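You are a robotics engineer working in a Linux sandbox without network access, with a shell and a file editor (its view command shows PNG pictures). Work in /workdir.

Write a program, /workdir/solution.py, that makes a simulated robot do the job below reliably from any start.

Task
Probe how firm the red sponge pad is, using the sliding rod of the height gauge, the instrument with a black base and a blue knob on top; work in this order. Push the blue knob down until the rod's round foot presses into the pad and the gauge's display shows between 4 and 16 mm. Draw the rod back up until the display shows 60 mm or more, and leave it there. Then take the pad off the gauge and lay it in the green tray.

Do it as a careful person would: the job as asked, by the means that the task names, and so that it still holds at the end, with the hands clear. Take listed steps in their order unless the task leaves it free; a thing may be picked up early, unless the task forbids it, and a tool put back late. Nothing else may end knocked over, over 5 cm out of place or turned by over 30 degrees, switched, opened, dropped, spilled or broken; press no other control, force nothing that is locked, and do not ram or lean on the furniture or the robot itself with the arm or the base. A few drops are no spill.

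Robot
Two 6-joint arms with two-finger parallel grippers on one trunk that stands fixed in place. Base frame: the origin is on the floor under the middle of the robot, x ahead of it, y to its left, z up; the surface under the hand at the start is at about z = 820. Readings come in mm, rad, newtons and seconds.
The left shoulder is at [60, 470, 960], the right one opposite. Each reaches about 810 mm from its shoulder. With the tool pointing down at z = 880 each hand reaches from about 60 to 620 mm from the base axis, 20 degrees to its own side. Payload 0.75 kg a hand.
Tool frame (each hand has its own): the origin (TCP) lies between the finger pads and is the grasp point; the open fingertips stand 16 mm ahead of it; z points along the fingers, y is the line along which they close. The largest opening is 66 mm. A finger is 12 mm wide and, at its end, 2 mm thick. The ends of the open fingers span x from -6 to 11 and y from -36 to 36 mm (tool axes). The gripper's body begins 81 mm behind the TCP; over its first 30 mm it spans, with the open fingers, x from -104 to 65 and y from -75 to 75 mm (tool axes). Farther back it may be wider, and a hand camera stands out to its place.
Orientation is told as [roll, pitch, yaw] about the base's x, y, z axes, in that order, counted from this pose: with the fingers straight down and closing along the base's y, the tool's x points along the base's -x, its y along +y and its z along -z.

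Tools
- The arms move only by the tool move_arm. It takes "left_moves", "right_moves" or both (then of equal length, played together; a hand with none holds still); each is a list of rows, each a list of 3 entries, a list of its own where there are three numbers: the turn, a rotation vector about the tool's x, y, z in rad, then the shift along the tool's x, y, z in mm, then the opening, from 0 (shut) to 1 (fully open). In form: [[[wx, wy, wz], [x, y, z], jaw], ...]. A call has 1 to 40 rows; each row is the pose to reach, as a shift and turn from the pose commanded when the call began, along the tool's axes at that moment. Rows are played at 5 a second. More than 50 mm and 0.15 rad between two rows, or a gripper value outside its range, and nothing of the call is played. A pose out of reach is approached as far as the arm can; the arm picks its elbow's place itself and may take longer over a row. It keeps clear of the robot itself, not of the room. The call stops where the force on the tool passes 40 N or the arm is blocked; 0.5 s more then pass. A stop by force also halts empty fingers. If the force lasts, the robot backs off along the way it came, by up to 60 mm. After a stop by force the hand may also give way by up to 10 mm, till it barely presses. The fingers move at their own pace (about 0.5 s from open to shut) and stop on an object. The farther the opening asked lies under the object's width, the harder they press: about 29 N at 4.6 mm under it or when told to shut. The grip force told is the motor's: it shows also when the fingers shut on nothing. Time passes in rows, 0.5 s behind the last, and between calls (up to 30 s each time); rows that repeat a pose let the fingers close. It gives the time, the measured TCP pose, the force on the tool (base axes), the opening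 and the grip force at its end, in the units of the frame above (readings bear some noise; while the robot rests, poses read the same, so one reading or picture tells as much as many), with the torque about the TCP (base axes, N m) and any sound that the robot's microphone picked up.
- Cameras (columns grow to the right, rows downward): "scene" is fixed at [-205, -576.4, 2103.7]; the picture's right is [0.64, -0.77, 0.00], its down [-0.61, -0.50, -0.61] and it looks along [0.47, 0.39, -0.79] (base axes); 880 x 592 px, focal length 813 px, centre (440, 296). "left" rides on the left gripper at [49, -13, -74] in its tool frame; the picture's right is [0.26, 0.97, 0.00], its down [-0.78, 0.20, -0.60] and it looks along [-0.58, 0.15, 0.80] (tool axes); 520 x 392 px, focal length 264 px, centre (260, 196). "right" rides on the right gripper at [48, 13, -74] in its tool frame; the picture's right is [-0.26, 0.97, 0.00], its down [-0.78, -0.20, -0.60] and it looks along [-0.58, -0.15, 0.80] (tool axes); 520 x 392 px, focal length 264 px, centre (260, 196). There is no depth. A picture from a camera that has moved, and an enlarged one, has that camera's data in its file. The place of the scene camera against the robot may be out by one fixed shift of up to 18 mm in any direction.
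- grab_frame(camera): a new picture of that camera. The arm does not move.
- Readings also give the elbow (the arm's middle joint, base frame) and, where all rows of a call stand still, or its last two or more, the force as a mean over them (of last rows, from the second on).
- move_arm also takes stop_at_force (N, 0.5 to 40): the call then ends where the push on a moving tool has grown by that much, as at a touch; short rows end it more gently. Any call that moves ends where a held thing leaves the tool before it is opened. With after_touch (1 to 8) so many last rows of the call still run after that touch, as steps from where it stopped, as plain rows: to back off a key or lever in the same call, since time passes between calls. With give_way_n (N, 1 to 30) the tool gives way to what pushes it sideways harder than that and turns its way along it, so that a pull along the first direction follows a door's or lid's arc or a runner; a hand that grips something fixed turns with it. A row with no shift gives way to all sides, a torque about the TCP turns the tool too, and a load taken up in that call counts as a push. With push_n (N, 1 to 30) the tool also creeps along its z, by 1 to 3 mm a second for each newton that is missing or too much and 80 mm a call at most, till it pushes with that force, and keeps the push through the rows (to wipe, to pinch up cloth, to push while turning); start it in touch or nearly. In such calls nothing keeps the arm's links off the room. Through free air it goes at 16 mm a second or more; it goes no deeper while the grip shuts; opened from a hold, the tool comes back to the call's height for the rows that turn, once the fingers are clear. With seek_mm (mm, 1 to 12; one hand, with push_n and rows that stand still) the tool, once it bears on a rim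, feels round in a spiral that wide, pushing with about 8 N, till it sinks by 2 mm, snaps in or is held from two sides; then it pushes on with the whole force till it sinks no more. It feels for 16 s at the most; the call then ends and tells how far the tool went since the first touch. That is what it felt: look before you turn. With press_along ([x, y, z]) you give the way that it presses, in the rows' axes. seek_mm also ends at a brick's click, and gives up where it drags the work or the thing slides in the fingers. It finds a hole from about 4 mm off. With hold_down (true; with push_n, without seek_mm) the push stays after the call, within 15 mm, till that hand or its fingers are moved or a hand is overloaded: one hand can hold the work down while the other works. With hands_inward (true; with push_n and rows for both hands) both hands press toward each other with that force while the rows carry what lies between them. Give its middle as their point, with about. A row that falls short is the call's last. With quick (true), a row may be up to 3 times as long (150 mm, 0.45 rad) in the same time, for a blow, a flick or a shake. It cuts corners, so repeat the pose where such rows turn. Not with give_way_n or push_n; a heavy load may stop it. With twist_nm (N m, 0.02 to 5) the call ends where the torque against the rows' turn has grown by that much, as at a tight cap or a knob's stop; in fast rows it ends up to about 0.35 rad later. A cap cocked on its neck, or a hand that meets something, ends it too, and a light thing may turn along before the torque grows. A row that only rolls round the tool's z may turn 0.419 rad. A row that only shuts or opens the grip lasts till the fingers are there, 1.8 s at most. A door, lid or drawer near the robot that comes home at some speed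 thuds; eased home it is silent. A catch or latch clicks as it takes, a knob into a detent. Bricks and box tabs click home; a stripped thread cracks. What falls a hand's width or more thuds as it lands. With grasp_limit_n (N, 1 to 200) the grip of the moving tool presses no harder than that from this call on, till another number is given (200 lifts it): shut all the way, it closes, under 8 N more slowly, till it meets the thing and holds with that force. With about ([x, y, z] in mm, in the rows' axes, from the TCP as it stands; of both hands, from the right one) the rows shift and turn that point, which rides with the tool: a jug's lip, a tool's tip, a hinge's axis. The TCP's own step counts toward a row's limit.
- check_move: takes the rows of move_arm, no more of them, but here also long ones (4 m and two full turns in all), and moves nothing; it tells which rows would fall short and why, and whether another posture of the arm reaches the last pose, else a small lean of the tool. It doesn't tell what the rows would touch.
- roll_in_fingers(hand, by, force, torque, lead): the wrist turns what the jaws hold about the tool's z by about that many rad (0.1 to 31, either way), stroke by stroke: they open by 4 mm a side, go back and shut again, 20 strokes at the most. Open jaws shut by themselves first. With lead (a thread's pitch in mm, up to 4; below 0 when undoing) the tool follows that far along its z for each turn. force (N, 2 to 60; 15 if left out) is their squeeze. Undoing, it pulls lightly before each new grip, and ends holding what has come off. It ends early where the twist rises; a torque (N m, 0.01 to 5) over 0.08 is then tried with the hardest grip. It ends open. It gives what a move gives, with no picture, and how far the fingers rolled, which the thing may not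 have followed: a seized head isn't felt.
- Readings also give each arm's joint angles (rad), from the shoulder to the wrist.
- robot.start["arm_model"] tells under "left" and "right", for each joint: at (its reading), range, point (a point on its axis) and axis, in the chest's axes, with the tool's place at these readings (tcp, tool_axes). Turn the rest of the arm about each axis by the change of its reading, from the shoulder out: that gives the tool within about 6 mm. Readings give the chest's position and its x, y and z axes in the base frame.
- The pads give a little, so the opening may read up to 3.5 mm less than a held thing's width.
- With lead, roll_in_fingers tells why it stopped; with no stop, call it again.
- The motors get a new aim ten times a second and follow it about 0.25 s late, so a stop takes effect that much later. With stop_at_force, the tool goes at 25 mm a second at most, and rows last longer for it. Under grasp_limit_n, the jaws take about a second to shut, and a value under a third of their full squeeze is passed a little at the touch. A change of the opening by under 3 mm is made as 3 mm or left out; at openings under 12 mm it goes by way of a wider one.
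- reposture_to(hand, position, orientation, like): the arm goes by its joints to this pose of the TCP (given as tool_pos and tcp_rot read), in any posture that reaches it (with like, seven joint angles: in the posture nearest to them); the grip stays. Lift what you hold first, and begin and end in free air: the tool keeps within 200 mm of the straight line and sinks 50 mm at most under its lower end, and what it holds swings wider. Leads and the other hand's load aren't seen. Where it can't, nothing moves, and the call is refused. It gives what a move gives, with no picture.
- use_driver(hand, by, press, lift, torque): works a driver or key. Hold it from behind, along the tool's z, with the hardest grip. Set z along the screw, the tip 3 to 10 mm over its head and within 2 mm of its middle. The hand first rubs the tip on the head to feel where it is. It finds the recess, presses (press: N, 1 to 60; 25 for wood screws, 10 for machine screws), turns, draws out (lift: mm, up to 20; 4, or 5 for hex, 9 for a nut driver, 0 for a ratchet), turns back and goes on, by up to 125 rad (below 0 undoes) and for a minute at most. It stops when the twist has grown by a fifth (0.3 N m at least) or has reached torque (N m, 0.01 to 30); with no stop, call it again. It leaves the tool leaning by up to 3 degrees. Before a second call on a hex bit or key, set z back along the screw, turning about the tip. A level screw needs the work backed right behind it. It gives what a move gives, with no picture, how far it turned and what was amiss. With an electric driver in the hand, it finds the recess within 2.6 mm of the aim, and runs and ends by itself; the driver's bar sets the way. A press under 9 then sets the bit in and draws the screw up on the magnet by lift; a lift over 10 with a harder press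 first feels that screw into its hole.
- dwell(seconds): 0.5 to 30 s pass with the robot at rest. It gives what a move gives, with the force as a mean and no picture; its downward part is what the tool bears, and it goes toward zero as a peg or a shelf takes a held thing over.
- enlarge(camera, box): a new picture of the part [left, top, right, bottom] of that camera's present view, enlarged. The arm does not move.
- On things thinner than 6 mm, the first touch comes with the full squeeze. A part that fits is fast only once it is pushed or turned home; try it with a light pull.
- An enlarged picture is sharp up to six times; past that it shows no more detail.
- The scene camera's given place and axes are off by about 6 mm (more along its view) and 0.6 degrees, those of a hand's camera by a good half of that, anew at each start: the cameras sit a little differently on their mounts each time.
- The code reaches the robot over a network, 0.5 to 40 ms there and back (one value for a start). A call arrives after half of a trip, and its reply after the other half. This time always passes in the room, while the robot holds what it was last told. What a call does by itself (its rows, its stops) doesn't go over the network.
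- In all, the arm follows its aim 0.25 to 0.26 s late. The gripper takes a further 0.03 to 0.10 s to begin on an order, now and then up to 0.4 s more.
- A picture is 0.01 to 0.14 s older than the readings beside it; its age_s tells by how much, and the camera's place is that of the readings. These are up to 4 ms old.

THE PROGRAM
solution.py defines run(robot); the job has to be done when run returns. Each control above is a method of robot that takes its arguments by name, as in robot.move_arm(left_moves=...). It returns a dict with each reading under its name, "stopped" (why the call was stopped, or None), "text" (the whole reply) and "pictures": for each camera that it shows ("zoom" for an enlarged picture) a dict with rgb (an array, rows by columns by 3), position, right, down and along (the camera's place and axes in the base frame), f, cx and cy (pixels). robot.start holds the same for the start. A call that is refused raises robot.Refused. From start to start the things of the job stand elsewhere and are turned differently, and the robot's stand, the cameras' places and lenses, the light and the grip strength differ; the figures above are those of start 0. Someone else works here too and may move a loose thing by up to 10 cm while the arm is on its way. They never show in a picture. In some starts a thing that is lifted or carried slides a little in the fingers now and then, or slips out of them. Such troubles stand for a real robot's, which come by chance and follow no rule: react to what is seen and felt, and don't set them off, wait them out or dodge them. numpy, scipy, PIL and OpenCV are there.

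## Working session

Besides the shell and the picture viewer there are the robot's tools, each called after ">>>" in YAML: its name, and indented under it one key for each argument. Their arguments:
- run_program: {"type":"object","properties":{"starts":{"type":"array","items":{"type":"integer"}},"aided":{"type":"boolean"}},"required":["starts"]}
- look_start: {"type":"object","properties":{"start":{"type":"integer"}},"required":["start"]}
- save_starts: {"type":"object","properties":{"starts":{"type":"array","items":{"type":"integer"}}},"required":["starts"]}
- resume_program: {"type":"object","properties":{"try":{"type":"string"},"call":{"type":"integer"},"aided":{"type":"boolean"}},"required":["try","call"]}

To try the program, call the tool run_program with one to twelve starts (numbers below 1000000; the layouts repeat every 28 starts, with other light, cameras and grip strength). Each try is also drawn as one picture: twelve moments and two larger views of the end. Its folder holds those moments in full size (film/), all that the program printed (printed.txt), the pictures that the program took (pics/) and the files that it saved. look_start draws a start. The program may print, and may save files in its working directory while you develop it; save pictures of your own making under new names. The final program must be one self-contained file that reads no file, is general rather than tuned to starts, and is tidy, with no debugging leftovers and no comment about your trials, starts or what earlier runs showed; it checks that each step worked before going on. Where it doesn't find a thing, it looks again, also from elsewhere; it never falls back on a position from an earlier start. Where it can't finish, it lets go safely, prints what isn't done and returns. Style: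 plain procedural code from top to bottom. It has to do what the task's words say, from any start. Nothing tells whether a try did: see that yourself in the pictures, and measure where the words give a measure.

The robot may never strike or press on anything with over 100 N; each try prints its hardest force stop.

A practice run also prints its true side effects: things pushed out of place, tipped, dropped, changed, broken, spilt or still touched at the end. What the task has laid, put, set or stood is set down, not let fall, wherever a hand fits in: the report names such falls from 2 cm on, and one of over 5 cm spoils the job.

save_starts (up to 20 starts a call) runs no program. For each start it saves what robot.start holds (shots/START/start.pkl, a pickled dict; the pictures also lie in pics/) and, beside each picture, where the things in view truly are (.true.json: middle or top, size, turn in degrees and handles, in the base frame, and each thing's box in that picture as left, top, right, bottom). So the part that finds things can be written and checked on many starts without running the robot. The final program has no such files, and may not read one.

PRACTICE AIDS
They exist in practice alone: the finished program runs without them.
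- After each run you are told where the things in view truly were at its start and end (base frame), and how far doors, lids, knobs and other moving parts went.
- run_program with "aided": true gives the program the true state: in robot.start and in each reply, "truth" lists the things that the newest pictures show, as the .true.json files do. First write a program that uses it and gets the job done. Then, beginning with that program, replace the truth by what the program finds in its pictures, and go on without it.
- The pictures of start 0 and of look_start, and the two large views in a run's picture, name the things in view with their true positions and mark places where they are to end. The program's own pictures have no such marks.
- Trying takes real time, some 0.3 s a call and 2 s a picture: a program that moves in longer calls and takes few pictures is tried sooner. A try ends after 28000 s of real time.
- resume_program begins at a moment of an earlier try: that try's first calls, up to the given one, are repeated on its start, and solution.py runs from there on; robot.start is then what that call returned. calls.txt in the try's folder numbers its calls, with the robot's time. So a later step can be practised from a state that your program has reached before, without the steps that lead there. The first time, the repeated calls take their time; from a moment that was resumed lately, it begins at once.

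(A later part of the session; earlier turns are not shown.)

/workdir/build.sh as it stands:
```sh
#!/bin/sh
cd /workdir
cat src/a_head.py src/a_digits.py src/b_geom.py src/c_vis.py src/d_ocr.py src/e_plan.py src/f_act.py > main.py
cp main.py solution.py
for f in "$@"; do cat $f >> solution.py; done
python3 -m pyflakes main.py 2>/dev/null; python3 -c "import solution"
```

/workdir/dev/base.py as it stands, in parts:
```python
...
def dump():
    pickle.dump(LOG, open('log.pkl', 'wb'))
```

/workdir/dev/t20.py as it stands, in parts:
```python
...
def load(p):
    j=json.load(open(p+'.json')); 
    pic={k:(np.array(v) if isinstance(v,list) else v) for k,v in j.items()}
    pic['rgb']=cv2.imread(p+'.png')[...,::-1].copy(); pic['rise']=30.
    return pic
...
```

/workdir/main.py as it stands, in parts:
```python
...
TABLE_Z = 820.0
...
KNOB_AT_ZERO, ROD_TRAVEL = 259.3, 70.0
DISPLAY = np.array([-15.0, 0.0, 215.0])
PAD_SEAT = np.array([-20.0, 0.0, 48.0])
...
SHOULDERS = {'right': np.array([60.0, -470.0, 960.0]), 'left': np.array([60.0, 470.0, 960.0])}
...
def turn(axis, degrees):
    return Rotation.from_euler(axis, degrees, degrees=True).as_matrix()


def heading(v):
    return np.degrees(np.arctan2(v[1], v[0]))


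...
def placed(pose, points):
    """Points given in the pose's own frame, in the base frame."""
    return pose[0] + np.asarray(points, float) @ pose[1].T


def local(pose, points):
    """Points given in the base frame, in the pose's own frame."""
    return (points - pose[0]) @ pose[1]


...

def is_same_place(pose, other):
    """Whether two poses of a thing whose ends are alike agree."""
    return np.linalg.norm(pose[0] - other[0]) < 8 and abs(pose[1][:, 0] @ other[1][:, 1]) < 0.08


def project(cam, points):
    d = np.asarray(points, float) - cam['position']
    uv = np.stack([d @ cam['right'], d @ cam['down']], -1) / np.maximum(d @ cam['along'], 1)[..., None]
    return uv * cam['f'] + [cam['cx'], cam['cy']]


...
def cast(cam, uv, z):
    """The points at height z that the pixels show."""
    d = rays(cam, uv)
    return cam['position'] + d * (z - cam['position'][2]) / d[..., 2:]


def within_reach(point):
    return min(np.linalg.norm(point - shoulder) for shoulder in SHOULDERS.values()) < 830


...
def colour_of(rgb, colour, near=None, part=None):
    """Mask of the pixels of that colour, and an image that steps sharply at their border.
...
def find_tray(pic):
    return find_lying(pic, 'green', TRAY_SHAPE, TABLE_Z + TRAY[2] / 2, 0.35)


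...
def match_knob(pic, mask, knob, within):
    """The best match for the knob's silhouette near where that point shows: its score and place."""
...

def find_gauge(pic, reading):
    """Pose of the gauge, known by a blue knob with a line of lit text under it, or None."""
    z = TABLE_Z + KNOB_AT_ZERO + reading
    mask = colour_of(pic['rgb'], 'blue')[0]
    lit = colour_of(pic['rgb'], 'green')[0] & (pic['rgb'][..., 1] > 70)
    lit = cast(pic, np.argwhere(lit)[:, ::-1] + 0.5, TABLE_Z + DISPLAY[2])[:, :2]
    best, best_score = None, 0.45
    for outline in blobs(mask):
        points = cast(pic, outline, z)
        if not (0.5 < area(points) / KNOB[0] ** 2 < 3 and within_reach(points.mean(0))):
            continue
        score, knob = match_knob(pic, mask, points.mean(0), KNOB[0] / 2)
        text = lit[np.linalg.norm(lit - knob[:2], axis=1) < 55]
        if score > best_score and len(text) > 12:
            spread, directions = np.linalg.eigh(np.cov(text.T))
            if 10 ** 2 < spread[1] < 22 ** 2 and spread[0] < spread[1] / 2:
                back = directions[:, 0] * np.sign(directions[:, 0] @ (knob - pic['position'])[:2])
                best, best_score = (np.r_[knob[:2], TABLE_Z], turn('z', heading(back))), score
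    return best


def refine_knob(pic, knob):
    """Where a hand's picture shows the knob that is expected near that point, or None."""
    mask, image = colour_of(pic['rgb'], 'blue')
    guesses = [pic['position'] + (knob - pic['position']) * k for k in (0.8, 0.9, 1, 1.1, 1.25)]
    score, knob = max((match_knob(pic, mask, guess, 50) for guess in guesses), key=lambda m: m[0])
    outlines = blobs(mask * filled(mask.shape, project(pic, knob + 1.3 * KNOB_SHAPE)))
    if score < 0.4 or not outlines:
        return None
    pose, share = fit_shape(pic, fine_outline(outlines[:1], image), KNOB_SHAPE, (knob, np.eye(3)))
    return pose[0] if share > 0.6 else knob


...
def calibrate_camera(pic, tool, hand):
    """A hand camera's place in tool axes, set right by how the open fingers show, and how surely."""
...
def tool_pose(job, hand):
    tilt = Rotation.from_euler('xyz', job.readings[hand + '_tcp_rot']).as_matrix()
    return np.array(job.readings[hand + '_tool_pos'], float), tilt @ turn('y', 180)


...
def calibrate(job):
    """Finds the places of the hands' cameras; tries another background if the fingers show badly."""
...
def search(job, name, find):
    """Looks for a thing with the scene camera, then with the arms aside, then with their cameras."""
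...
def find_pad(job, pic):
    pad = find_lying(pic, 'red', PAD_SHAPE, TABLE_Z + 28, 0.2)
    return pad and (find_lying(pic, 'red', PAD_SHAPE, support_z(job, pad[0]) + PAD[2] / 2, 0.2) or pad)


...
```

```bash
cd /workdir; cat > dev/t21.py <<'E'
import re,glob,sys
for f in sorted(glob.glob('runs/*/trace.txt')):
    n=int(f[5:8])
    if n<int(sys.argv[1]) or n>int(sys.argv[2]): continue
    out=[];cur=[]
    for l in open(f):
        m=re.search(r'\] w (\S+) (\S+) j',l)
        if m:
            w,g=float(m[1]),float(m[2])
            if w<40 and g<12: cur.append((w,g))
            elif cur: out.append(cur); cur=[]
        elif cur and not l.startswith(' '): cur.append(l.strip()[-22:])
        elif cur and 'sag' in l: cur.append('sag'+l.split('sag')[1].split()[0])
    if cur: out.append(cur)
    for c in out:
        s='';lw=0
        for x in c[:26]:
            if isinstance(x,str): s+=f' <{x}>'
            else:
                if abs(x[0]-lw)>3.5: s+=f' [{x[0]:.0f}]'; lw=x[0]
                s+=f' {x[1]}'
        print(f[5:-10],s)
E
python dev/t21.py 18 18; python dev/t21.py 24 26 | cut -c1-220
```

```text
018_start1040  [32] 3.1 1.6 1.9 1.8 1.0 2.5 2.0 1.6 2.4 2.5 1.9 2.9 2.2 0.9 1.9
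018_start139  [33] 1.8 2.0 1.8 2.1 1.6 1.6 1.8 1.7 2.3 1.7 2.1 2.2 2.5 2.3 1.5 2.2
018_start150  [32] 3.4 2.1 1.7 1.0 0.1 [26] 0.1 [19] 0.2 [13] 0.0 <is not in the fingers.>
018_start150  [34] 1.9 1.5 1.4 1.6 1.3 2.0 1.2 1.8 [38] 0.1 [32] 2.2 2.0 1.9
018_start161  [32] 2.6 2.3 1.4 1.7 2.2 1.5 1.8 1.9 2.2 1.7 1.6 1.5 2.1 2.6 1.8
018_start161  [32] 2.9 2.2 2.1 1.8 1.8 1.4 0.8 1.6 1.2 1.5 0.5 1.0
018_start2051  [32] 2.8 1.9 1.8 1.8 2.0 2.1 0.7 [25] 2.9 3.6 3.0 3.2 3.2 3.0 3.0 2.1
018_start3062  [32] 2.2 1.6 1.9 1.8 1.5 1.3 1.5 1.3 2.5 2.8 2.0 1.9 1.6 1.3
018_start3062  [25] 4.6 [31] 1.9 2.0 1.8 1.7 1.5 1.2 1.5 1.9 1.9 1.5 1.3
018_start40073  [34] 2.6 2.5 2.1 2.0 1.8 1.3 2.2 1.3 1.7 2.2 2.6 2.6 2.0 1.8 1.7 1.7 1.2
018_start50084  [34] 2.6 2.1 1.9 1.3 1.6 2.0 1.4 1.5 1.6 2.4 2.7 1.7 1.9 1.4 1.8 1.1
018_start60095  [32] 2.5 2.3 2.0 1.5 1.6 1.2 1.9 1.8 2.1 2.8 2.6 2.1 1.9 1.9 2.1
018_start700106  [32] 2.8 2.2 1.5 1.7 2.0 2.0 2.1 2.2 2.3 2.2 2.2 2.3 1.8 1.9
018_start800117  [32] 3.5 1.9 2.0 1.7 2.4 1.8 1.5 1.8 1.4 2.3 1.3 1.3 2.1 1.9 1.4 1.9 1.5 1.6
018_start900128  [32] 2.8 2.3 2.1 1.9 1.9 1.9 1.8 1.7 1.6 1.7 1.6 2.1 2.0 1.9 1.8 1.7 0.9
024_start10  [34] 3.3 1.7 1.0 0.2 [25] 1.0 0.9 <[ 401.1 -255.2  828. ]> 0.9 <sag80> 0.7 1.4 0.6 0.0 [20] 0.2 [13] 0.1 <is not in the fingers.>
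024_start10  [32] 2.8 2.6 1.7 2.2 2.2 1.7 1.9 2.3 2.0 <sag35> 2.1 2.1 2.1 2.3 2.1 1.6 1.6 2.1 2.3 1.9
024_start10  [35] 2.2 <TRAY FAKED 78> 1.7 1.7 1.4 1.6 1.9 1.3 2.4 <sag35> 2.0 1.8 1.6 1.3 1.4 1.5 1.8 1.9 2.5 2.6 2.0 1.5 2.0
024_start16  [32] 2.3 2.6 2.0 2.1 1.7 <[ 505.  -158.8  868. ]> 1.8 2.6 2.4 2.4 <sag20> 2.1 1.7 1.7 3.1 0.9 1.6 1.8 1.7 1.7 2.1
024_start16  [34] 2.0 1.7 1.7 1.8 1.9 1.2 1.6 1.2 <sag20> 1.9 1.7 1.5 1.8 2.0 1.9 1.3 1.8 2.0
024_start16  [34] 4.0 <TRAY FAKED 344> 1.7 2.0 2.1 1.8 2.2 1.9 1.3 1.0 <sag45> 1.9 1.9 1.6 1.7 2.1 1.5 1.1 2.0 1.5 1.1 2.0 1.9 1.3
024_start18  [32] 2.5 2.0 1.9 1.7 2.2 <[ 542.9 -178.1  868. ]> 1.8 1.7 1.5 0.2 [25] 1.6 <sag40> 0.7 [19] 3.1 1.1 2.4 3.0 2.9 4.2 3.1 3.3 3.2 3.3 2.4
024_start18  [32] 2.9 2.0 2.0 1.5 2.4 2.3 1.6 1.8 1.9 <sag40> 1.9 2.3 1.8 2.3 1.8 1.6 1.4 2.0 2.2 1.9
024_start18  [33] 3.7 <TRAY FAKED 227> 1.7 1.5 1.8 2.0 1.9 1.7 1.5 2.0 <sag40> 1.1 1.3 1.3 1.6 1.7 1.7 1.8 2.7 2.6 2.0 1.8 2.3 2.4
024_start2  [32] 2.1 2.4 2.9 1.7 2.4 <[ 411.4 -220.2  828. ]> 2.1 1.9 2.1 <sag25> 2.1 2.1 2.0 2.7 1.8 2.1 1.4 1.9 1.9 2.3
024_start2  [32] 2.7 2.0 2.2 2.5 2.2 2.4 2.3 1.9 <sag45> 1.6 0.1 [27] 0.1 [20] 0.0 [13] 0.0 <is not in the fingers.>
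024_start24  [32] 2.7 2.0 1.8 1.6 1.6 <[ 396.4 -222.4  828. ]> 1.6 1.7 1.7 <sag40> 1.6 1.1 1.5 2.2 2.0 1.5 1.5
024_start24  [32] 2.9 1.6 2.1 2.6 2.3 2.5 2.4 2.3 <sag50> 2.0 2.6 2.3 1.4 2.0 2.6 2.3 2.2 1.3 1.9
024_start24  [33] 2.9 <TRAY FAKED 209> 2.0 2.5 1.4 2.4 2.0 1.9 1.9 1.5 <sag40> 2.1 2.3 2.2 0.7 3.0 1.7 2.1 2.3 1.8
024_start24  [34] 3.8 2.2 2.6 2.2 1.8 2.2 <sag40> 1.9 2.0 2.3 2.1 1.4 0.0 2.1 1.9 2.4 2.6
024_start25  [32] 2.9 2.3 1.0 1.7 2.0 <[ 417.8 -298.4  828. ]> 2.2 2.0 <sag30> 1.9 1.7 3.2 2.1 2.0
024_start25  [31] 3.6 2.0 2.1 2.0 <sag50> 2.5 1.9 2.2 3.0 2.2 2.0 1.3 1.7 2.2
024_start25  [32] 3.0 <TRAY FAKED 208> 2.0 1.9 1.8 1.6 1.1 2.2 <sag50> 1.9 1.7 1.8 2.1 1.8 2.3 1.6 1.7 1.2 2.2 1.5 1.8 1.9 1.9
024_start3  [32] 3.4 2.4 1.4 1.8 1.9 <[ 466.9 -233.3  828. ]> 1.6 1.3 2.0 <sag35> 1.7 2.0 2.4 2.4 2.0 2.1 1.2
024_start3  [32] 2.3 1.8 2.5 1.6 <sag50> 1.7 1.6 1.6 2.0 2.3 1.6 2.0 2.1 2.1 2.0
024_start3  [32] 2.5 <TRAY FAKED 14> 2.2 2.3 2.0 1.8 2.1 1.8 1.7 2.2 <sag35> 2.0 2.2 2.2 2.4 2.2 1.3 2.3 2.0 2.1
024_start3  [32] 1.9 1.9 1.8 1.9 <sag45> 2.2 2.6 2.1 2.6 2.0 2.1 1.6 2.0 2.1
024_start7  [33] 2.6 1.5 1.2 1.6 1.2 <[ 503.7 -227.4  868. ]> 1.9 1.8 1.7 1.9 <sag35> 1.8 1.8 1.9 2.3 2.2 1.9 2.0 2.0 1.5
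024_start7  [32] 3.2 2.4 1.8 1.7 2.4 2.2 1.7 0.9 <sag25> 2.3 2.3 1.6 1.6 1.9 1.4 1.9 1.6 1.5
024_start7  [34] 5.8 <TRAY FAKED 346> 2.1 1.9 2.0 2.0 2.3 2.0 2.0 1.8 1.7 <sag35> 1.3 1.5 2.2 1.2 1.1 1.5 1.8 2.3 2.4 2.2 2.2 2.3 1.9 1.8
025_start0  [32] 3.2 2.3 1.8 1.8 1.4 <[ 398.7 -244.2  828. ]> 2.2 1.0 2.1 <sag30> 1.9 1.8 1.1 1.9 1.7 1.6
025_start0  [33] 5.4 2.3 1.7 2.2 2.1 2.0 2.5 <sag40> 2.1 2.3 1.3 2.5 2.4 2.4 1.6 2.5
025_start0  [32] 3.5 <TRAY FAKED 49> 2.1 2.2 1.5 1.5 1.5 1.6 1.7 1.4 <sag45> 1.4 1.8 1.9 1.4 1.3 1.6 0.9 2.2 2.2 1.3 2.3 2.5 2.1 1.5 1.8
025_start12  [32] 2.5 1.8 1.1 1.6 2.1 <[ 554.5 -254.9  868. ]> 2.1 1.7 1.7 1.6 <sag35> 1.6 2.4 1.4 2.4 2.6 1.8 1.7 1.7 1.8 1.9
025_start12  [32] 4.3 2.3 1.8 2.0 1.8 1.7 1.3 2.5 2.1 <sag50> 2.0 1.4 1.6 2.7 2.2 2.0 2.1 1.6 1.7
025_start12  [32] 3.4 <TRAY FAKED 350> 2.3 2.0 1.5 1.9 1.5 1.1 1.2 1.8 <sag50> 2.2 2.0 2.3 1.1 0.9 1.4 0.8 2.1 1.3 1.5 1.8 0.8 1.1 0.4 1.2
025_start15  [34] 2.6 1.7 1.7 1.7 1.8 <[ 402.7 -202.9  828. ]> 2.0 2.2 1.8 <sag35> 1.2 2.2 2.0 2.1 1.1 1.9 1.7
025_start15  [34] 4.5 2.1 2.2 2.2 2.4 1.9 <sag35> 2.5 2.6 1.9 2.6 2.2 2.6 1.3 2.1 1.4
025_start15  [34] 2.4 <TRAY FAKED 17> 2.4 1.2 1.4 1.4 1.6 1.4 1.8 1.2 <sag60> 1.2 1.3 1.9 1.4 1.4 1.9 1.2 1.8 1.6 2.0 1.9 1.2 1.9 1.1 1.8
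025_start2  [33] 2.4 1.6 2.1 2.1 2.1 <[ 411.4 -220.2  828. ]> 2.2 1.9 1.4 <sag25> 1.9 1.7 1.8 1.7 2.2 1.9 1.9 1.5
025_start2  [31] 2.6 1.7 2.0 1.7 2.3 1.9 1.7 1.8 <sag40> 2.0 2.3 2.4 1.0 2.1 2.5 2.6 2.0 1.6
025_start2  [32] 2.8 <TRAY FAKED 30> 2.2 1.8 2.0 2.0 1.7 2.1 2.1 <sag40> 1.6 1.0 1.1 1.0 1.5 1.2 1.1 1.7 1.6 1.6 1.3 1.3 1.3 1.7 1.4 1.1
025_start20  [33] 2.4 1.1 2.0 1.9 2.1 <[ 396.7 -235.   828. ]> 1.4 1.2 1.5 <sag25> 1.9 1.9 1.6 2.1 1.9 1.3
025_start20  [32] 3.1 2.3 1.6 1.9 2.0 2.4 <sag45> 2.1 2.7 2.0 2.0 3.2 2.7 2.0 1.7 2.1
025_start20  [31] 3.2 <TRAY FAKED 103> 1.8 1.6 1.6 1.6 1.2 2.1 1.4 1.9 <sag35> 1.8 1.6 1.7 1.9 2.0 2.2 2.4 1.8 0.6 0.8 0.8
025_start27  [33] 2.9 1.7 2.0 1.6 1.7 <[ 463.8 -250.8  828. ]> 2.0 <sag30> 2.0 2.4 2.0 1.8 1.9 2.2 1.6 1.6
025_start27  [32] 2.8 2.1 2.4 2.0 2.0 2.3 <sag45> 2.3 2.7 3.0 0.1 2.4 3.1 2.6 2.6 2.2 1.9
025_start27  [34] 3.5 <TRAY FAKED 17> 2.8 1.1 1.5 1.2 1.5 1.4 1.1 1.1 1.4 <sag60> 1.7 1.6 1.8 1.8 1.3 1.4 1.3 1.6 1.1 1.0 1.3 1.2 1.0
025_start5  [32] 2.7 2.5 2.0 1.9 2.0 <[ 507.5 -266.   868. ]> 2.1 2.1 2.2 1.7 <sag30> 2.2 2.2 1.6 2.1 2.5 2.1 2.1 1.3 2.2
025_start5  [34] 3.8 1.9 2.3 1.9 1.9 2.4 1.7 2.0 2.1 1.4 <sag45> 1.5 1.6 2.6 1.9 1.9 1.8 1.6 2.1 2.2
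025_start5  [31] 3.1 <TRAY FAKED 169> 1.6 1.2 1.4 1.6 1.3 1.8 1.1 <sag40> 1.2 1.0 0.9 1.1 1.0 0.9 1.1 1.3 1.3 0.5 0.4 0.0 0.1 0.1
025_start9  [33] 2.2 1.3 1.4 1.2 1.7 <[ 417.4 -236.   828. ]> 1.1 2.0 1.6 <sag30> 1.7 1.7 1.2 1.9 1.8 2.1 1.6
025_start9  [34] 1.0 2.2 2.4 2.3 2.0 2.5 1.9 2.3 <sag40> 2.0 2.3 1.9 1.9 1.5 0.8 1.9 2.0 2.1
025_start9  [33] 3.6 <TRAY FAKED 352> 2.7 [25] 1.2 1.2 0.1 [20] 0.0 [13] 0.0 <is not in the fingers.>
025_start9  [20] 0.1 0.0 0.1 0.1 0.1 0.0 0.0 0.1 0.1 0.0 0.1 0.1 0.1 0.0 0.1
025_start9  [33] 1.7 2.0 2.0 2.0 <sag50> 2.1 2.0 1.5 1.3 1.3 1.9 1.9 1.8 2.0
025_start9  [34] 2.1 2.8 1.8 1.6 1.8 <sag50> 2.2 2.2 2.5 2.2 1.9 1.8 2.0 1.8 2.0
026_start0  [32] 3.4 2.0 1.4 0.1 [25] 1.0 0.9 [36] 0.1 <LOOSENED 0.55 0.1> [28] 0.1 [21] 0.0 [15] 0.1 <is not in the fingers.>
026_start0  [20] 0.0 0.1 0.0 0.0 0.1 0.0 0.0 0.0 0.0 0.0 0.1 0.1 0.1 0.1 0.0 0.1 0.1 0.0
026_start0  [20] 0.1 0.1 0.0 0.0 0.1 0.1 0.1 0.0 0.0 0.0 0.0 0.0 0.0 0.2 0.0
026_start0  [34] 5.6 1.6 2.2 2.1 2.3 2.0 <sag55> 1.8 2.1 <sag50> 1.7 1.7 1.9 2.0 1.8 1.9 1.8 2.0 2.6 2.6 2.0 2.0 2.1 1.8
026_start1  [33] 2.8 2.2 1.7 1.9 1.9 0.8 <LOOSENED 0.55 0.8> [27] 1.7 <t down for a new hold.> <sag40> 2.0 2.0 1.5 1.2 1.4 2.3 1.8 0.9
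026_start1  [33] 1.7 1.3 1.7 <sag40> 1.6 <sag35> 1.6 1.6 1.5 2.2 1.8 1.5 1.6 1.6
026_start11  [32] 2.7 1.9 1.2 1.4 0.9 [36] 1.2 <sag30> 0.1 <LOOSENED 0.6 0.1> [27] 0.1 [21] 0.1 [14] 0.1 <is not in the fingers.>
026_start11  [34] 4.5 1.3 <sag50> 2.0 1.8 <sag50> 1.5 1.5 2.4 2.1 2.0 2.0 1.7 1.6 1.5 1.3 1.9 1.8 1.7 2.6
026_start13  [32] 2.8 2.8 1.5 1.4 1.8 [36] 1.8 <sag35> 0.9 <LOOSENED 0.6 0.9> [26] 1.8 <t down for a new hold.> <sag65> 1.9 2.6 0.9 0.9 0.9 0.8 1.4 0.1
026_start13  [32] 2.9 1.8 1.9 <sag35> 1.9 <sag35> 2.1 2.3 1.3 2.2 2.0 3.2 2.0 1.4
026_start14  [32] 2.7 2.0 1.9 1.7 1.8 [36] 1.2 <sag30>
026_start14  [28] 0.0 [20] 0.0 [15] 0.1 <is not in the fingers.>
026_start14  [32] 3.4 1.9 2.6 <sag55> 2.2 2.1 <sag50> 2.0 1.6 2.4 2.4 2.4 1.5 2.1 2.1 1.6 1.8 2.8 3.1 2.4 1.8 1.8 1.9
026_start17  [33] 2.5 1.5 1.7 1.1 1.8 1.6 <sag30> [38] 1.4 <sag30>
026_start17  [28] 2.4 <t down for a new hold.> <sag25> 2.5 2.3 2.4 3.1 2.3 2.3 3.1 2.1
026_start17  [31] 2.3 1.9 <sag60> 1.9 2.3 <sag60> 2.2 2.1 2.3 2.0 2.6 2.4 2.6 1.5 2.2 1.6 2.2 2.2 2.0 2.0
026_start19  [32] 2.8 2.6 1.7 1.8 1.8 [37] 2.0 <sag35>
026_start19  [28] 0.0 [21] 0.0 [15] 0.1 <is not in the fingers.>
026_start19  [34] 1.8 1.9 <sag55> 1.5 2.2 <sag55> 2.4 1.7 2.0 1.6 2.0 1.6 1.5 1.6 2.4 1.5
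026_start4  [32] 3.1 2.1 1.7 2.3 2.4 1.3 <sag25> [39] 1.6 <sag25>
026_start4  [28] 0.1 [21] 0.1 [14] 0.1 <is not in the fingers.>
026_start4  [32] 1.6 1.7 <sag50> 2.5 1.4 <sag50> 1.7 1.9 2.3 2.2 1.9 2.2 1.7 2.3 2.4 2.1 2.4 2.3 1.6 1.9
026_start6  [32] 3.3 1.7 2.6 2.1 1.9 1.1 <sag25> [40] 1.2 <sag25>
026_start6  [27] 0.0 [21] 0.1 [14] 0.1 <is not in the fingers.>
026_start6  [20] 0.1 0.0 0.1 0.0 0.0 0.0 0.0 0.0 0.0 0.2 0.0 0.2 0.1 0.1 0.1 0.0 0.1
026_start6  [20] 0.0 0.1 0.0 0.1 0.0 0.0 0.0 0.2 0.0 0.1 0.0 0.1 0.1 0.1 0.0 0.0 0.0
026_start6  [32] 2.2 2.3 <sag60> 2.2 <sag55> 1.9 1.9 2.3 2.4 2.1 2.3 1.8 1.6 2.1 2.3 1.7 2.1 2.3 2.0
026_start8  [33] 2.8 2.5 1.8 1.2 1.3 2.0 1.6 <sag30> [40] 1.3 <sag30>
026_start8  [26] 2.2 <t down for a new hold.> <sag35> 0.6 0.0 [21] 0.1 [14] 0.0 <is not in the fingers.>
026_start8  [34] 2.9 1.9 1.4 1.9 1.8 <sag55> 2.1 2.4 <sag55> 1.6 2.8 2.1 1.8 1.7 2.2 1.2 1.0 1.8 1.8 2.0 1.7 1.4
```

```bash
cd /workdir; cat > solution.py <<'E'
def run(robot):
    for _ in range(8):
        r = robot.grab_frame(camera='right')
        print(r.get('time'), r.get('right_grasp_force'))
    print(list(r))
    r = robot.check_move(right_moves=[[[0,0,0],[0,0,0],0.5]])
    print(list(r), r['text'])
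E
```

```text
(no output)
```

>>> resume_program:
  try: "027_start67205"
  call: 57
  aided: true

```text
start 67205: the program ran to its end; ended at 56 s after 9 calls; force stops 0; side effects: scourer is still touched; picture: runs/037_start67205/film.png
truly, at the start (base frame, mm): gauge plunger middle [533.0, -210.0, 1026.0], slid to 1.3 (shut 0.0, open 70.0); scouring pad middle [513.0, -210.0, 868.0]; green tray top [373.0, 121.0, 823.0], turned -23.0 degrees
truly, at the end (base frame, mm): gauge plunger middle [533.0, -209.0, 1024.0], slid to 3.9 (shut 0.0, open 70.0); scouring pad middle [336.0, 172.0, 846.0]; green tray top [373.0, 121.0, 823.0], turned -23.0 degrees; green tray middle [373.0, 121.0, 840.0], turned -23.0 degrees; round table power switch middle [581.0, 102.0, 872.0], turned to 0.0 degrees (shut 0.0, open 90.0); round table index button middle [581.0, 41.0, 865.0], slid to -0.0 (shut 0.0, open 4.0); steel flange middle [637.0, 325.0, 891.0], turned -90.0 degrees; stud middle [638.0, -80.0, 831.0], turned 175.0 degrees; stud middle [661.0, -75.0, 840.0], turned -87.0 degrees; stud middle [653.0, -80.0, 831.0], turned -5.0 degrees; stud middle [649.0, -89.0, 841.0], turned 88.0 degrees; steel cup middle [660.0, -80.0, 845.0], turned -90.0 degrees; stud middle [667.0, -80.0, 831.0], turned 175.0 degrees; stud middle [682.0, -80.0, 831.0], turned -5.0 degrees; height gauge middle [560.0, -209.0, 960.0], turned -90.0 degrees
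truly, parts that move: gauge plunger slides from 0 (shut) to 70 (open) mm: 1.3 at the start, 1.3 to 3.9 on the way, 3.9 at the end; round table power switch turns from 0 (shut) to 90 (open) degrees: 0 at the start, 0 to 0 on the way, 0 at the end; round table index button slides from 0 (shut) to 4 (open) mm: -0 at the start, -0 to -0 on the way, -0 at the end
None None
None None
None None
None None
None None
None None
None None
None None
['stopped', 'text', 'taken', 'truth', 'pictures']
['stopped', 'text', 'every row is in reach', 'truth', 'pictures'] every row is in reach
```

```bash
cd /workdir; cat > dev/x9.py <<'E'

def run(robot):
    import pickle
    job = SimpleNamespace(
        robot=robot, readings=dict(robot.start), cameras={}, gauge=None, tray=None,
        jaw={hand: 1.0 for hand in SHOULDERS}, offset={hand: np.zeros(3) for hand in SHOULDERS},
        reading=ROD_TRAVEL, holder=None, laid=False)
    job.home = {hand: tool_pose(job, hand) for hand in SHOULDERS}
    calibrate(job)
    pics = []
    try:
        search(job, 'x', lambda pic: pics.append(pic))
    except Trouble as e:
        print(e)
    pickle.dump((pics, robot.start['truth']), open('views.pkl', 'wb'))
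E
./build.sh dev/x9.py
```

```text
(no output)
```

>>> run_program:
  starts: [5020,8454,1,2,3,6,9,13]
  aided: true

```text
start 5020: the program ran to its end; ended at 21 s after 18 calls; force stops 0; side effects: none; picture: runs/038_start5020/film.png
truly, at the start (base frame, mm): gauge plunger middle [583.0, -210.0, 1026.0], slid to 1.3 (shut 0.0, open 70.0); scouring pad middle [563.0, -210.0, 868.0]; green tray top [399.0, 48.0, 823.0], turned 139.0 degrees
truly, at the end (base frame, mm): gauge plunger middle [583.0, -210.0, 1026.0], slid to 1.3 (shut 0.0, open 70.0); scouring pad middle [563.0, -210.0, 868.0]; green tray top [399.0, 48.0, 823.0], turned 139.0 degrees
truly, parts that move: gauge plunger slides from 0 (shut) to 70 (open) mm: 1.3 at the start, 1.3 to 1.3 on the way, 1.3 at the end
the x is not to be seen

start 8454: the program ran to its end; ended at 21 s after 18 calls; force stops 0; side effects: none; picture: runs/038_start8454/film.png
truly, at the start (base frame, mm): gauge plunger middle [533.0, -210.0, 1026.0], slid to 1.3 (shut 0.0, open 70.0); scouring pad middle [513.0, -210.0, 868.0]; green tray top [349.0, 1.0, 823.0], turned -171.0 degrees
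truly, at the end (base frame, mm): gauge plunger middle [533.0, -210.0, 1026.0], slid to 1.3 (shut 0.0, open 70.0); scouring pad middle [513.0, -210.0, 868.0]; green tray top [349.0, 1.0, 823.0], turned -171.0 degrees; steel flange middle [637.0, 325.0, 891.0], turned -90.0 degrees
truly, parts that move: gauge plunger slides from 0 (shut) to 70 (open) mm: 1.3 at the start, 1.3 to 1.3 on the way, 1.3 at the end
the x is not to be seen

start 1: the program ran to its end; ended at 21 s after 18 calls; force stops 0; side effects: none; picture: runs/038_start1/film.png
truly, at the start (base frame, mm): gauge plunger middle [533.0, -210.0, 1026.0], slid to 1.3 (shut 0.0, open 70.0); scouring pad middle [513.0, -210.0, 868.0]; green tray top [357.0, 209.0, 823.0], turned -8.0 degrees; green tray middle [357.0, 209.0, 840.0], turned -8.0 degrees
truly, at the end (base frame, mm): gauge plunger middle [533.0, -210.0, 1026.0], slid to 1.3 (shut 0.0, open 70.0); scouring pad middle [513.0, -210.0, 868.0]; green tray top [357.0, 209.0, 823.0], turned -8.0 degrees; green tray middle [357.0, 209.0, 840.0], turned -8.0 degrees; steel flange middle [637.0, 325.0, 891.0], turned -90.0 degrees
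truly, parts that move: gauge plunger slides from 0 (shut) to 70 (open) mm: 1.3 at the start, 1.3 to 1.3 on the way, 1.3 at the end
the x is not to be seen

start 2: the program ran to its end; ended at 21 s after 18 calls; force stops 0; side effects: none; picture: runs/038_start2/film.png
truly, at the start (base frame, mm): gauge plunger middle [533.0, -210.0, 1026.0], slid to 1.3 (shut 0.0, open 70.0); scouring pad middle [513.0, -210.0, 868.0]; green tray top [329.0, 198.0, 823.0], turned -88.0 degrees; green tray middle [329.0, 198.0, 840.0], turned -88.0 degrees
truly, at the end (base frame, mm): gauge plunger middle [533.0, -210.0, 1026.0], slid to 1.3 (shut 0.0, open 70.0); scouring pad middle [513.0, -210.0, 868.0]; green tray top [329.0, 198.0, 823.0], turned -88.0 degrees; green tray middle [329.0, 198.0, 840.0], turned -88.0 degrees; steel flange middle [637.0, 325.0, 891.0], turned -90.0 degrees
truly, parts that move: gauge plunger slides from 0 (shut) to 70 (open) mm: 1.3 at the start, 1.3 to 1.3 on the way, 1.3 at the end
the x is not to be seen

start 3: the program ran to its end; ended at 21 s after 18 calls; force stops 0; side effects: none; picture: runs/038_start3/film.png
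truly, at the start (base frame, mm): gauge plunger middle [583.0, -210.0, 1026.0], slid to 1.3 (shut 0.0, open 70.0); scouring pad middle [563.0, -210.0, 868.0]; green tray top [424.0, 207.0, 823.0], turned 45.0 degrees; green tray middle [424.0, 207.0, 840.0], turned 45.0 degrees
truly, at the end (base frame, mm): gauge plunger middle [583.0, -210.0, 1026.0], slid to 1.3 (shut 0.0, open 70.0); scouring pad middle [563.0, -210.0, 868.0]; green tray top [424.0, 207.0, 823.0], turned 45.0 degrees; green tray middle [424.0, 207.0, 840.0], turned 45.0 degrees
truly, parts that move: gauge plunger slides from 0 (shut) to 70 (open) mm: 1.3 at the start, 1.3 to 1.3 on the way, 1.3 at the end
the x is not to be seen

start 6: the program ran to its end; ended at 21 s after 18 calls; force stops 0; side effects: none; picture: runs/038_start6/film.png
truly, at the start (base frame, mm): gauge plunger middle [533.0, -260.0, 1026.0], slid to 1.3 (shut 0.0, open 70.0); scouring pad middle [513.0, -260.0, 868.0]; green tray top [324.0, 99.0, 823.0], turned -75.0 degrees; height gauge middle [560.0, -260.0, 960.0], turned -90.0 degrees
truly, at the end (base frame, mm): gauge plunger middle [533.0, -260.0, 1026.0], slid to 1.3 (shut 0.0, open 70.0); scouring pad middle [513.0, -260.0, 868.0]; green tray top [324.0, 99.0, 823.0], turned -75.0 degrees; height gauge middle [560.0, -260.0, 960.0], turned -90.0 degrees
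truly, parts that move: gauge plunger slides from 0 (shut) to 70 (open) mm: 1.3 at the start, 1.3 to 1.3 on the way, 1.3 at the end
the x is not to be seen

start 9: the program ran to its end; ended at 21 s after 18 calls; force stops 0; side effects: none; picture: runs/038_start9/film.png
truly, at the start (base frame, mm): gauge plunger middle [533.0, -210.0, 1026.0], slid to 1.3 (shut 0.0, open 70.0); scouring pad middle [513.0, -210.0, 868.0]; green tray top [386.0, 190.0, 823.0], turned 22.0 degrees; green tray middle [386.0, 190.0, 840.0], turned 22.0 degrees
truly, at the end (base frame, mm): gauge plunger middle [533.0, -210.0, 1026.0], slid to 1.3 (shut 0.0, open 70.0); scouring pad middle [513.0, -210.0, 868.0]; green tray top [386.0, 190.0, 823.0], turned 22.0 degrees; green tray middle [386.0, 190.0, 840.0], turned 22.0 degrees; steel flange middle [637.0, 325.0, 891.0], turned -90.0 degrees
truly, parts that move: gauge plunger slides from 0 (shut) to 70 (open) mm: 1.3 at the start, 1.3 to 1.3 on the way, 1.3 at the end
the x is not to be seen

start 13: the program ran to its end; ended at 21 s after 18 calls; force stops 0; side effects: none; picture: runs/038_start13/film.png
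truly, at the start (base frame, mm): gauge plunger middle [533.0, -210.0, 1026.0], slid to 1.3 (shut 0.0, open 70.0); scouring pad middle [513.0, -210.0, 868.0]; green tray top [332.0, 153.0, 823.0], turned -7.0 degrees
truly, at the end (base frame, mm): gauge plunger middle [533.0, -210.0, 1026.0], slid to 1.3 (shut 0.0, open 70.0); scouring pad middle [513.0, -210.0, 868.0]; green tray top [332.0, 153.0, 823.0], turned -7.0 degrees; steel flange middle [637.0, 325.0, 891.0], turned -90.0 degrees
truly, parts that move: gauge plunger slides from 0 (shut) to 70 (open) mm: 1.3 at the start, 1.3 to 1.3 on the way, 1.3 at the end
the x is not to be seen
```

```bash
cd /workdir; cat > /tmp/m2.py <<'E'
import pickle,glob,cv2,numpy as np
rows=[]
for d in sorted(glob.glob('runs/038_*'))[:5]:
    pics,tr=pickle.load(open(d+'/views.pkl','rb'))
    rows.append(np.hstack([cv2.resize(p['rgb'],(320,240)) for p in pics[1:]]))
cv2.imwrite('/tmp/m.png',np.vstack(rows)[...,::-1])
E
python /tmp/m2.py
```

```text
(no output)
```

View /tmp/m.png

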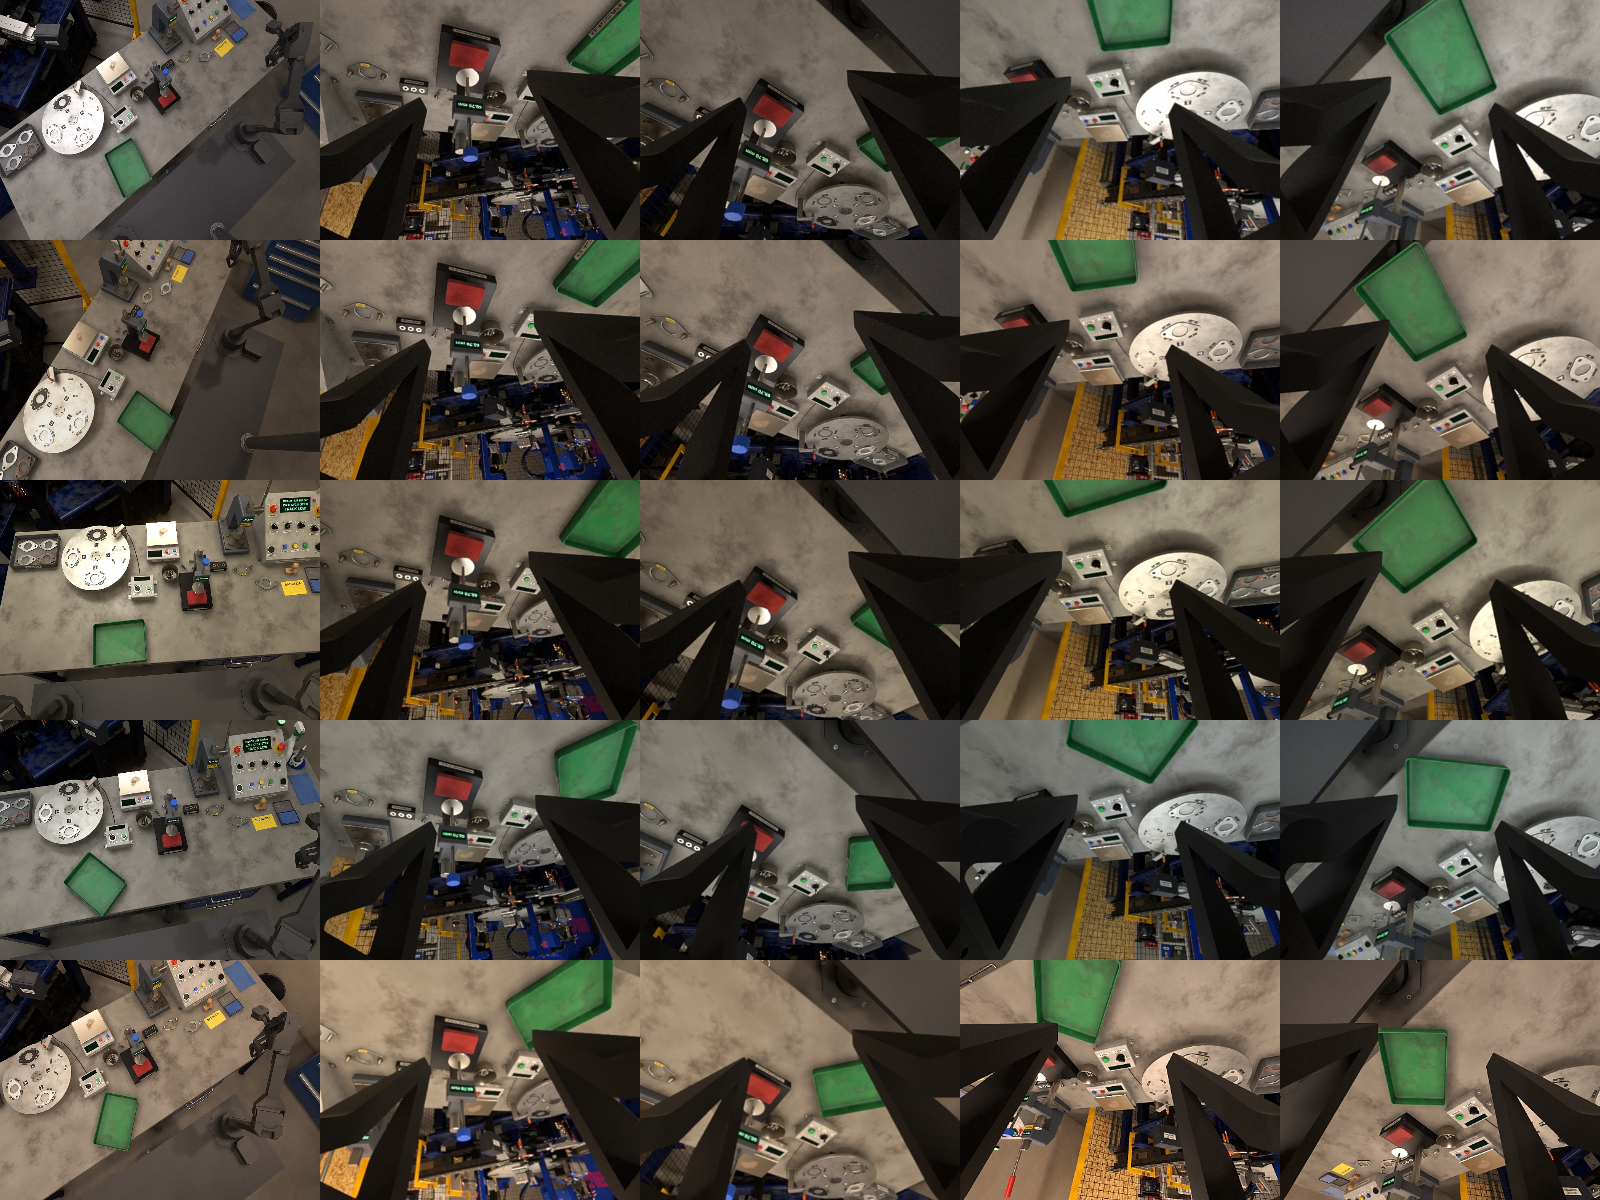

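```bash
cd /workdir; python - <<'E'
import sys; sys.path.insert(0,'dev'); from edit import *
cut('src/c_vis.py','def find_gauge(pic, reading):','def refine_knob(', '''def lit_lines(pic):
    """For each patch of glowing, greenish text, its points as if it were at the display's height."""
    r, g, b = cv2.GaussianBlur(np.float32(pic['rgb']), (0, 0), 0.8).transpose(2, 0, 1)
    lit = ((g - (r + b) / 2) / (g + 25) > 0.11) & (g - np.maximum(r, b) > 0.05 * g) & (pic['rgb'][..., 1] > 70)
    count, patches = cv2.connectedComponents(cv2.dilate(np.uint8(lit), np.ones((5, 5))))
    for patch in range(1, count):
        yield cast(pic, np.argwhere(lit & (patches == patch))[:, ::-1] + 0.5, TABLE_Z + DISPLAY[2])


def find_gauge(pic, reading):
    """Pose of the gauge, known by a line of lit text with a blue knob over it, or None."""
    z = TABLE_Z + KNOB_AT_ZERO + reading
    blue = colour_of(pic['rgb'], 'blue')[0]
    best, best_score = None, 0.4
    for text in lit_lines(pic):
        if len(text) < 12 or not within_reach(text.mean(0)):
            continue
        spread, directions = np.linalg.eigh(np.cov(text[:, :2].T))
        if 10 ** 2 < spread[1] < 22 ** 2 and spread[0] < spread[1] / 2:
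            back = directions[:, 0] * np.sign(directions[:, 0] @ (text[0] - pic['position'])[:2])
            score, knob = match_knob(pic, blue, np.r_[text.mean(0)[:2] - DISPLAY[0] * back, z], 30)
            if score > best_score:
                foot = np.r_[cast(pic, project(pic, knob), z)[:2], TABLE_Z]
                best, best_score = (foot, turn('z', heading(back))), score
    return best


''')
cut('src/b_geom.py','def is_same_place(','def project(','')
E
./build.sh; cat > dev/t22.py <<'E'
import sys,pickle,json,glob,os,numpy as np,cv2,time
sys.path.insert(0,'/workdir')
import main as M
from main import *
np.set_printoptions(suppress=True,precision=1,linewidth=200)
log=[]
mk=M.match_knob
def mk2(*a):
    r=mk(*a); log.append((r[0],a[2])); return r
M.match_knob=mk2
def one(pic,tr):
    log.clear()
    pl=[t for t in tr if t['name']=='gauge plunger'][0]['centre']
    g=find_gauge(pic,70)
    s=sorted(log,key=lambda l:-l[0])
    if g is None: return [np.nan]*5+[s[0][0] if s else 0,0]
    return [*(g[0]-pl)[:2],*(s[0][1]-pl)[:2],heading(g[1][:,0]),s[0][0],s[1][0] if len(s)>1 else 0]
R=[];t=time.time()
for d in sorted(glob.glob('shots/*'),key=lambda d:int(d[6:])):
    st=pickle.load(open(d+'/start.pkl','rb')); pic={**st['pictures']['scene'],'rise':.1}
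    tr=json.load(open(d+'/pics/000_scene.true.json')); tr=tr if isinstance(tr,list) else tr['things']
    R.append(one(pic,tr))
    if np.isnan(R[-1][0]) or R[-1][5]<.65 or abs(R[-1][4])>3: print(d,np.array(R[-1]))
R=np.array(R); print('t',(time.time()-t)/len(R))
np.set_printoptions(precision=2)
print('mean',np.nanmean(R,0),'\nsd',np.nanstd(R,0),'\nmin',np.nanmin(R,0),'\nmax',np.nanmax(R,0)); print('text-knob',np.nanmean(R[:,2:4]-R[:,:2],0),np.nanstd(R[:,2:4]-R[:,:2],0))
for d in sorted(glob.glob('runs/038_*')):
    pics,tr=pickle.load(open(d+'/views.pkl','rb'))
    print(d)
    for k,p in enumerate(pics[2:]):
        r=one(p,tr)
        if not np.isnan(r[0]) or k==0: print('  ',k,np.array(r))
E
python dev/t22.py
```

```text
t 0.058466734204973496
mean [ 2.49 -2.    5.78 -2.19 -0.27  0.9  -0.05] 
sd [9.05 9.27 9.37 9.58 0.58 0.03 0.22] 
min [-17.49 -22.22 -13.63 -22.56  -2.39   0.74  -1.  ] 
max [22.25 23.23 28.79 23.86  0.76  0.97  0.  ]
text-knob [ 3.3  -0.19] [1.41 1.19]
runs/038_start1
   0 [-20.55   2.63  -5.12   5.01  -0.07   0.48  -1.  ]
   1 [-18.05   2.51  -6.09   7.35  -0.78   0.56  -1.  ]
runs/038_start13
   0 [-21.06  -0.44  -7.42   0.14   1.87   0.52   0.  ]
   1 [-25.6   -0.14 -11.67   1.69   2.38   0.63   0.  ]
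runs/038_start2
   0 [17.39  6.73 27.74  7.87 -3.06  0.49  0.  ]
   1 [17.96  6.97 26.38  7.33 -3.23  0.56  0.  ]
runs/038_start3
   0 [-16.48 -49.87  -9.57 -20.77  -0.36   0.45   0.  ]
runs/038_start5020
   0 [nan nan nan nan nan 0.4 0. ]
   1 [13.77 29.59 31.1  23.16  0.01  0.45  0.  ]
runs/038_start6
   0 [-6.83 10.21  4.75 11.36 -1.95  0.51  0.  ]
runs/038_start8454
   0 [-10.82   4.87   2.14   4.34   1.2    0.51   0.  ]
   1 [-16.5   14.02   0.67  10.49   0.6    0.55   0.  ]
runs/038_start9
   0 [15.31 17.42 27.43 14.07  4.53  0.48  0.  ]
   1 [ 9.38 20.06 20.26 19.45  3.16  0.52  0.  ]
```

```bash
cd /workdir; python - <<'E'
import sys; sys.path.insert(0,'dev'); from edit import *
sub('src/c_vis.py',"""    blue = colour_of(pic['rgb'], 'blue')[0]
    best, best_score = None, 0.4
""","""    blue = colour_of(pic['rgb'], 'blue')[0] & (pic['rgb'][..., 2] > 50)
    best, best_score = None, 0.3
""")
E
./build.sh; python dev/t22.py
```

```text
t 0.05531884261540004
mean [ 2.25 -1.87  5.78 -2.19 -0.27  0.91 -0.05] 
sd [9.07 9.26 9.37 9.58 0.58 0.03 0.22] 
min [-17.49 -22.22 -13.63 -22.56  -2.39   0.74  -1.  ] 
max [22.25 23.23 28.79 23.86  0.76  0.97  0.  ]
text-knob [ 3.54 -0.31] [1.28 1.18]
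runs/038_start1
   0 [-17.79   1.16  -5.12   5.01  -0.07   0.84  -1.  ]
   1 [-17.46   1.79  -6.09   7.35  -0.78   0.89  -1.  ]
runs/038_start13
   0 [-20.89  -1.5   -7.42   0.14   1.87   0.83   0.  ]
   1 [-25.6   -0.14 -11.67   1.69   2.38   0.84   0.  ]
runs/038_start2
   0 [20.33  7.48 27.74  7.87 -3.06  0.67  0.  ]
   1 [23.91  9.67 26.38  7.33 -3.23  0.76  0.  ]
runs/038_start3
   0 [-29.88 -20.5   -9.57 -20.77  -0.36   0.82   0.  ]
runs/038_start5020
   0 [29.05 19.74 37.07 13.66  0.48  0.51  0.  ]
   1 [20.74 29.14 31.1  23.16  0.01  0.42  0.  ]
runs/038_start6
   0 [-4.    8.53  4.75 11.36 -1.95  0.81  0.  ]
runs/038_start8454
   0 [-8.12  4.48  2.14  4.34  1.2   0.62  0.  ]
   1 [-8.82 13.62  0.67 10.49  0.6   0.51  0.  ]
runs/038_start9
   0 [18.2  18.27 27.43 14.07  4.53  0.6   0.  ]
   1 [11.32 21.01 20.26 19.45  3.16  0.7   0.  ]
```

```bash
cd /workdir; cat > dev/t23.py <<'E'
import sys,pickle,json,glob,os,numpy as np,cv2,time
sys.path.insert(0,'/workdir')
import main as M
from main import *
from multiprocessing import Pool
np.set_printoptions(suppress=True,precision=2,linewidth=200)
sh=[]
fs=M.fit_shape
def fs2(*a,**k):
    r=fs(*a,**k); sh.append(r[1]); return r
M.fit_shape=fs2
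def one(d):
    st=pickle.load(open(d+'/start.pkl','rb')); pic={**st['pictures']['scene'],'rise':.1}
    tr=json.load(open(d+'/pics/000_scene.true.json')); tr=tr if isinstance(tr,list) else tr['things']
    T={t['name']:t for t in tr}
    job=SimpleNamespace(readings=st)
    job.gauge=find_gauge(pic,70)
    sh.clear(); job.tray=find_tray(pic); st_=max(sh,default=0)
    sh.clear(); pad=find_pad(job,pic); sp=max(sh,default=0)
    cal=[calibrate_camera(st['pictures'][h],tool_pose(job,h),h) for h in ('left','right')]
    nom=[local(tool_pose(job,h),st['pictures'][h]['position']) for h in ('left','right')]
    dp=(pad[0]-placed(job.gauge,PAD_SEAT))[:2] if pad else [np.nan]*2
    yaw=(heading(pad[1][:,0]))%180-90 if pad else np.nan
    return [int(d[6:]),st_,sp,*dp,yaw,cal[0][1],cal[1][1],np.abs(cal[0][0]['position']-nom[0]).max(),np.abs(cal[1][0]['position']-nom[1]).max()]
if __name__=='__main__':
    cv2.setNumThreads(1)
    R=np.array(Pool(4).map(one,sorted(glob.glob('shots/*'),key=lambda d:int(d[6:]))))
    print('start tray pad dx dy yaw calL calR shL shR')
    for q in (0,2,5,50,95,98,100): print(q,np.nanpercentile(R,q,axis=0))
    for r in R:
        if r[1]<.6 or r[2]<.4 or np.hypot(r[3],r[4])>10 or abs(r[5])>5 or min(r[6:8])<.6: print(r)
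E
nproc; time python dev/t23.py
```

```text
2
start tray pad dx dy yaw calL calR shL shR
0 [ 0.    0.64  0.75 -4.29 -6.   -1.38  0.83  0.85  0.37  0.23]
2 [ 2.78  0.69  0.75 -2.69 -5.33 -1.04  0.86  0.9   0.82  0.8 ]
5 [ 6.95  0.73  0.76 -1.93 -4.09 -0.73  0.88  0.93  1.11  1.13]
50 [4060.5     0.98    0.81    0.87   -1.51    0.04    1.      1.      3.35    3.09]
95 [10378.05     1.       0.85     4.15     1.99     0.93     1.       1.       6.96     6.77]
98 [10799.22     1.       1.       4.85     2.68     1.07     1.       1.       7.71     7.98]
100 [11200.       1.       1.       6.3      3.04     1.35     1.       1.       8.94     9.75]
real	0m38.472s
user	1m12.502s
sys	0m2.901s
```

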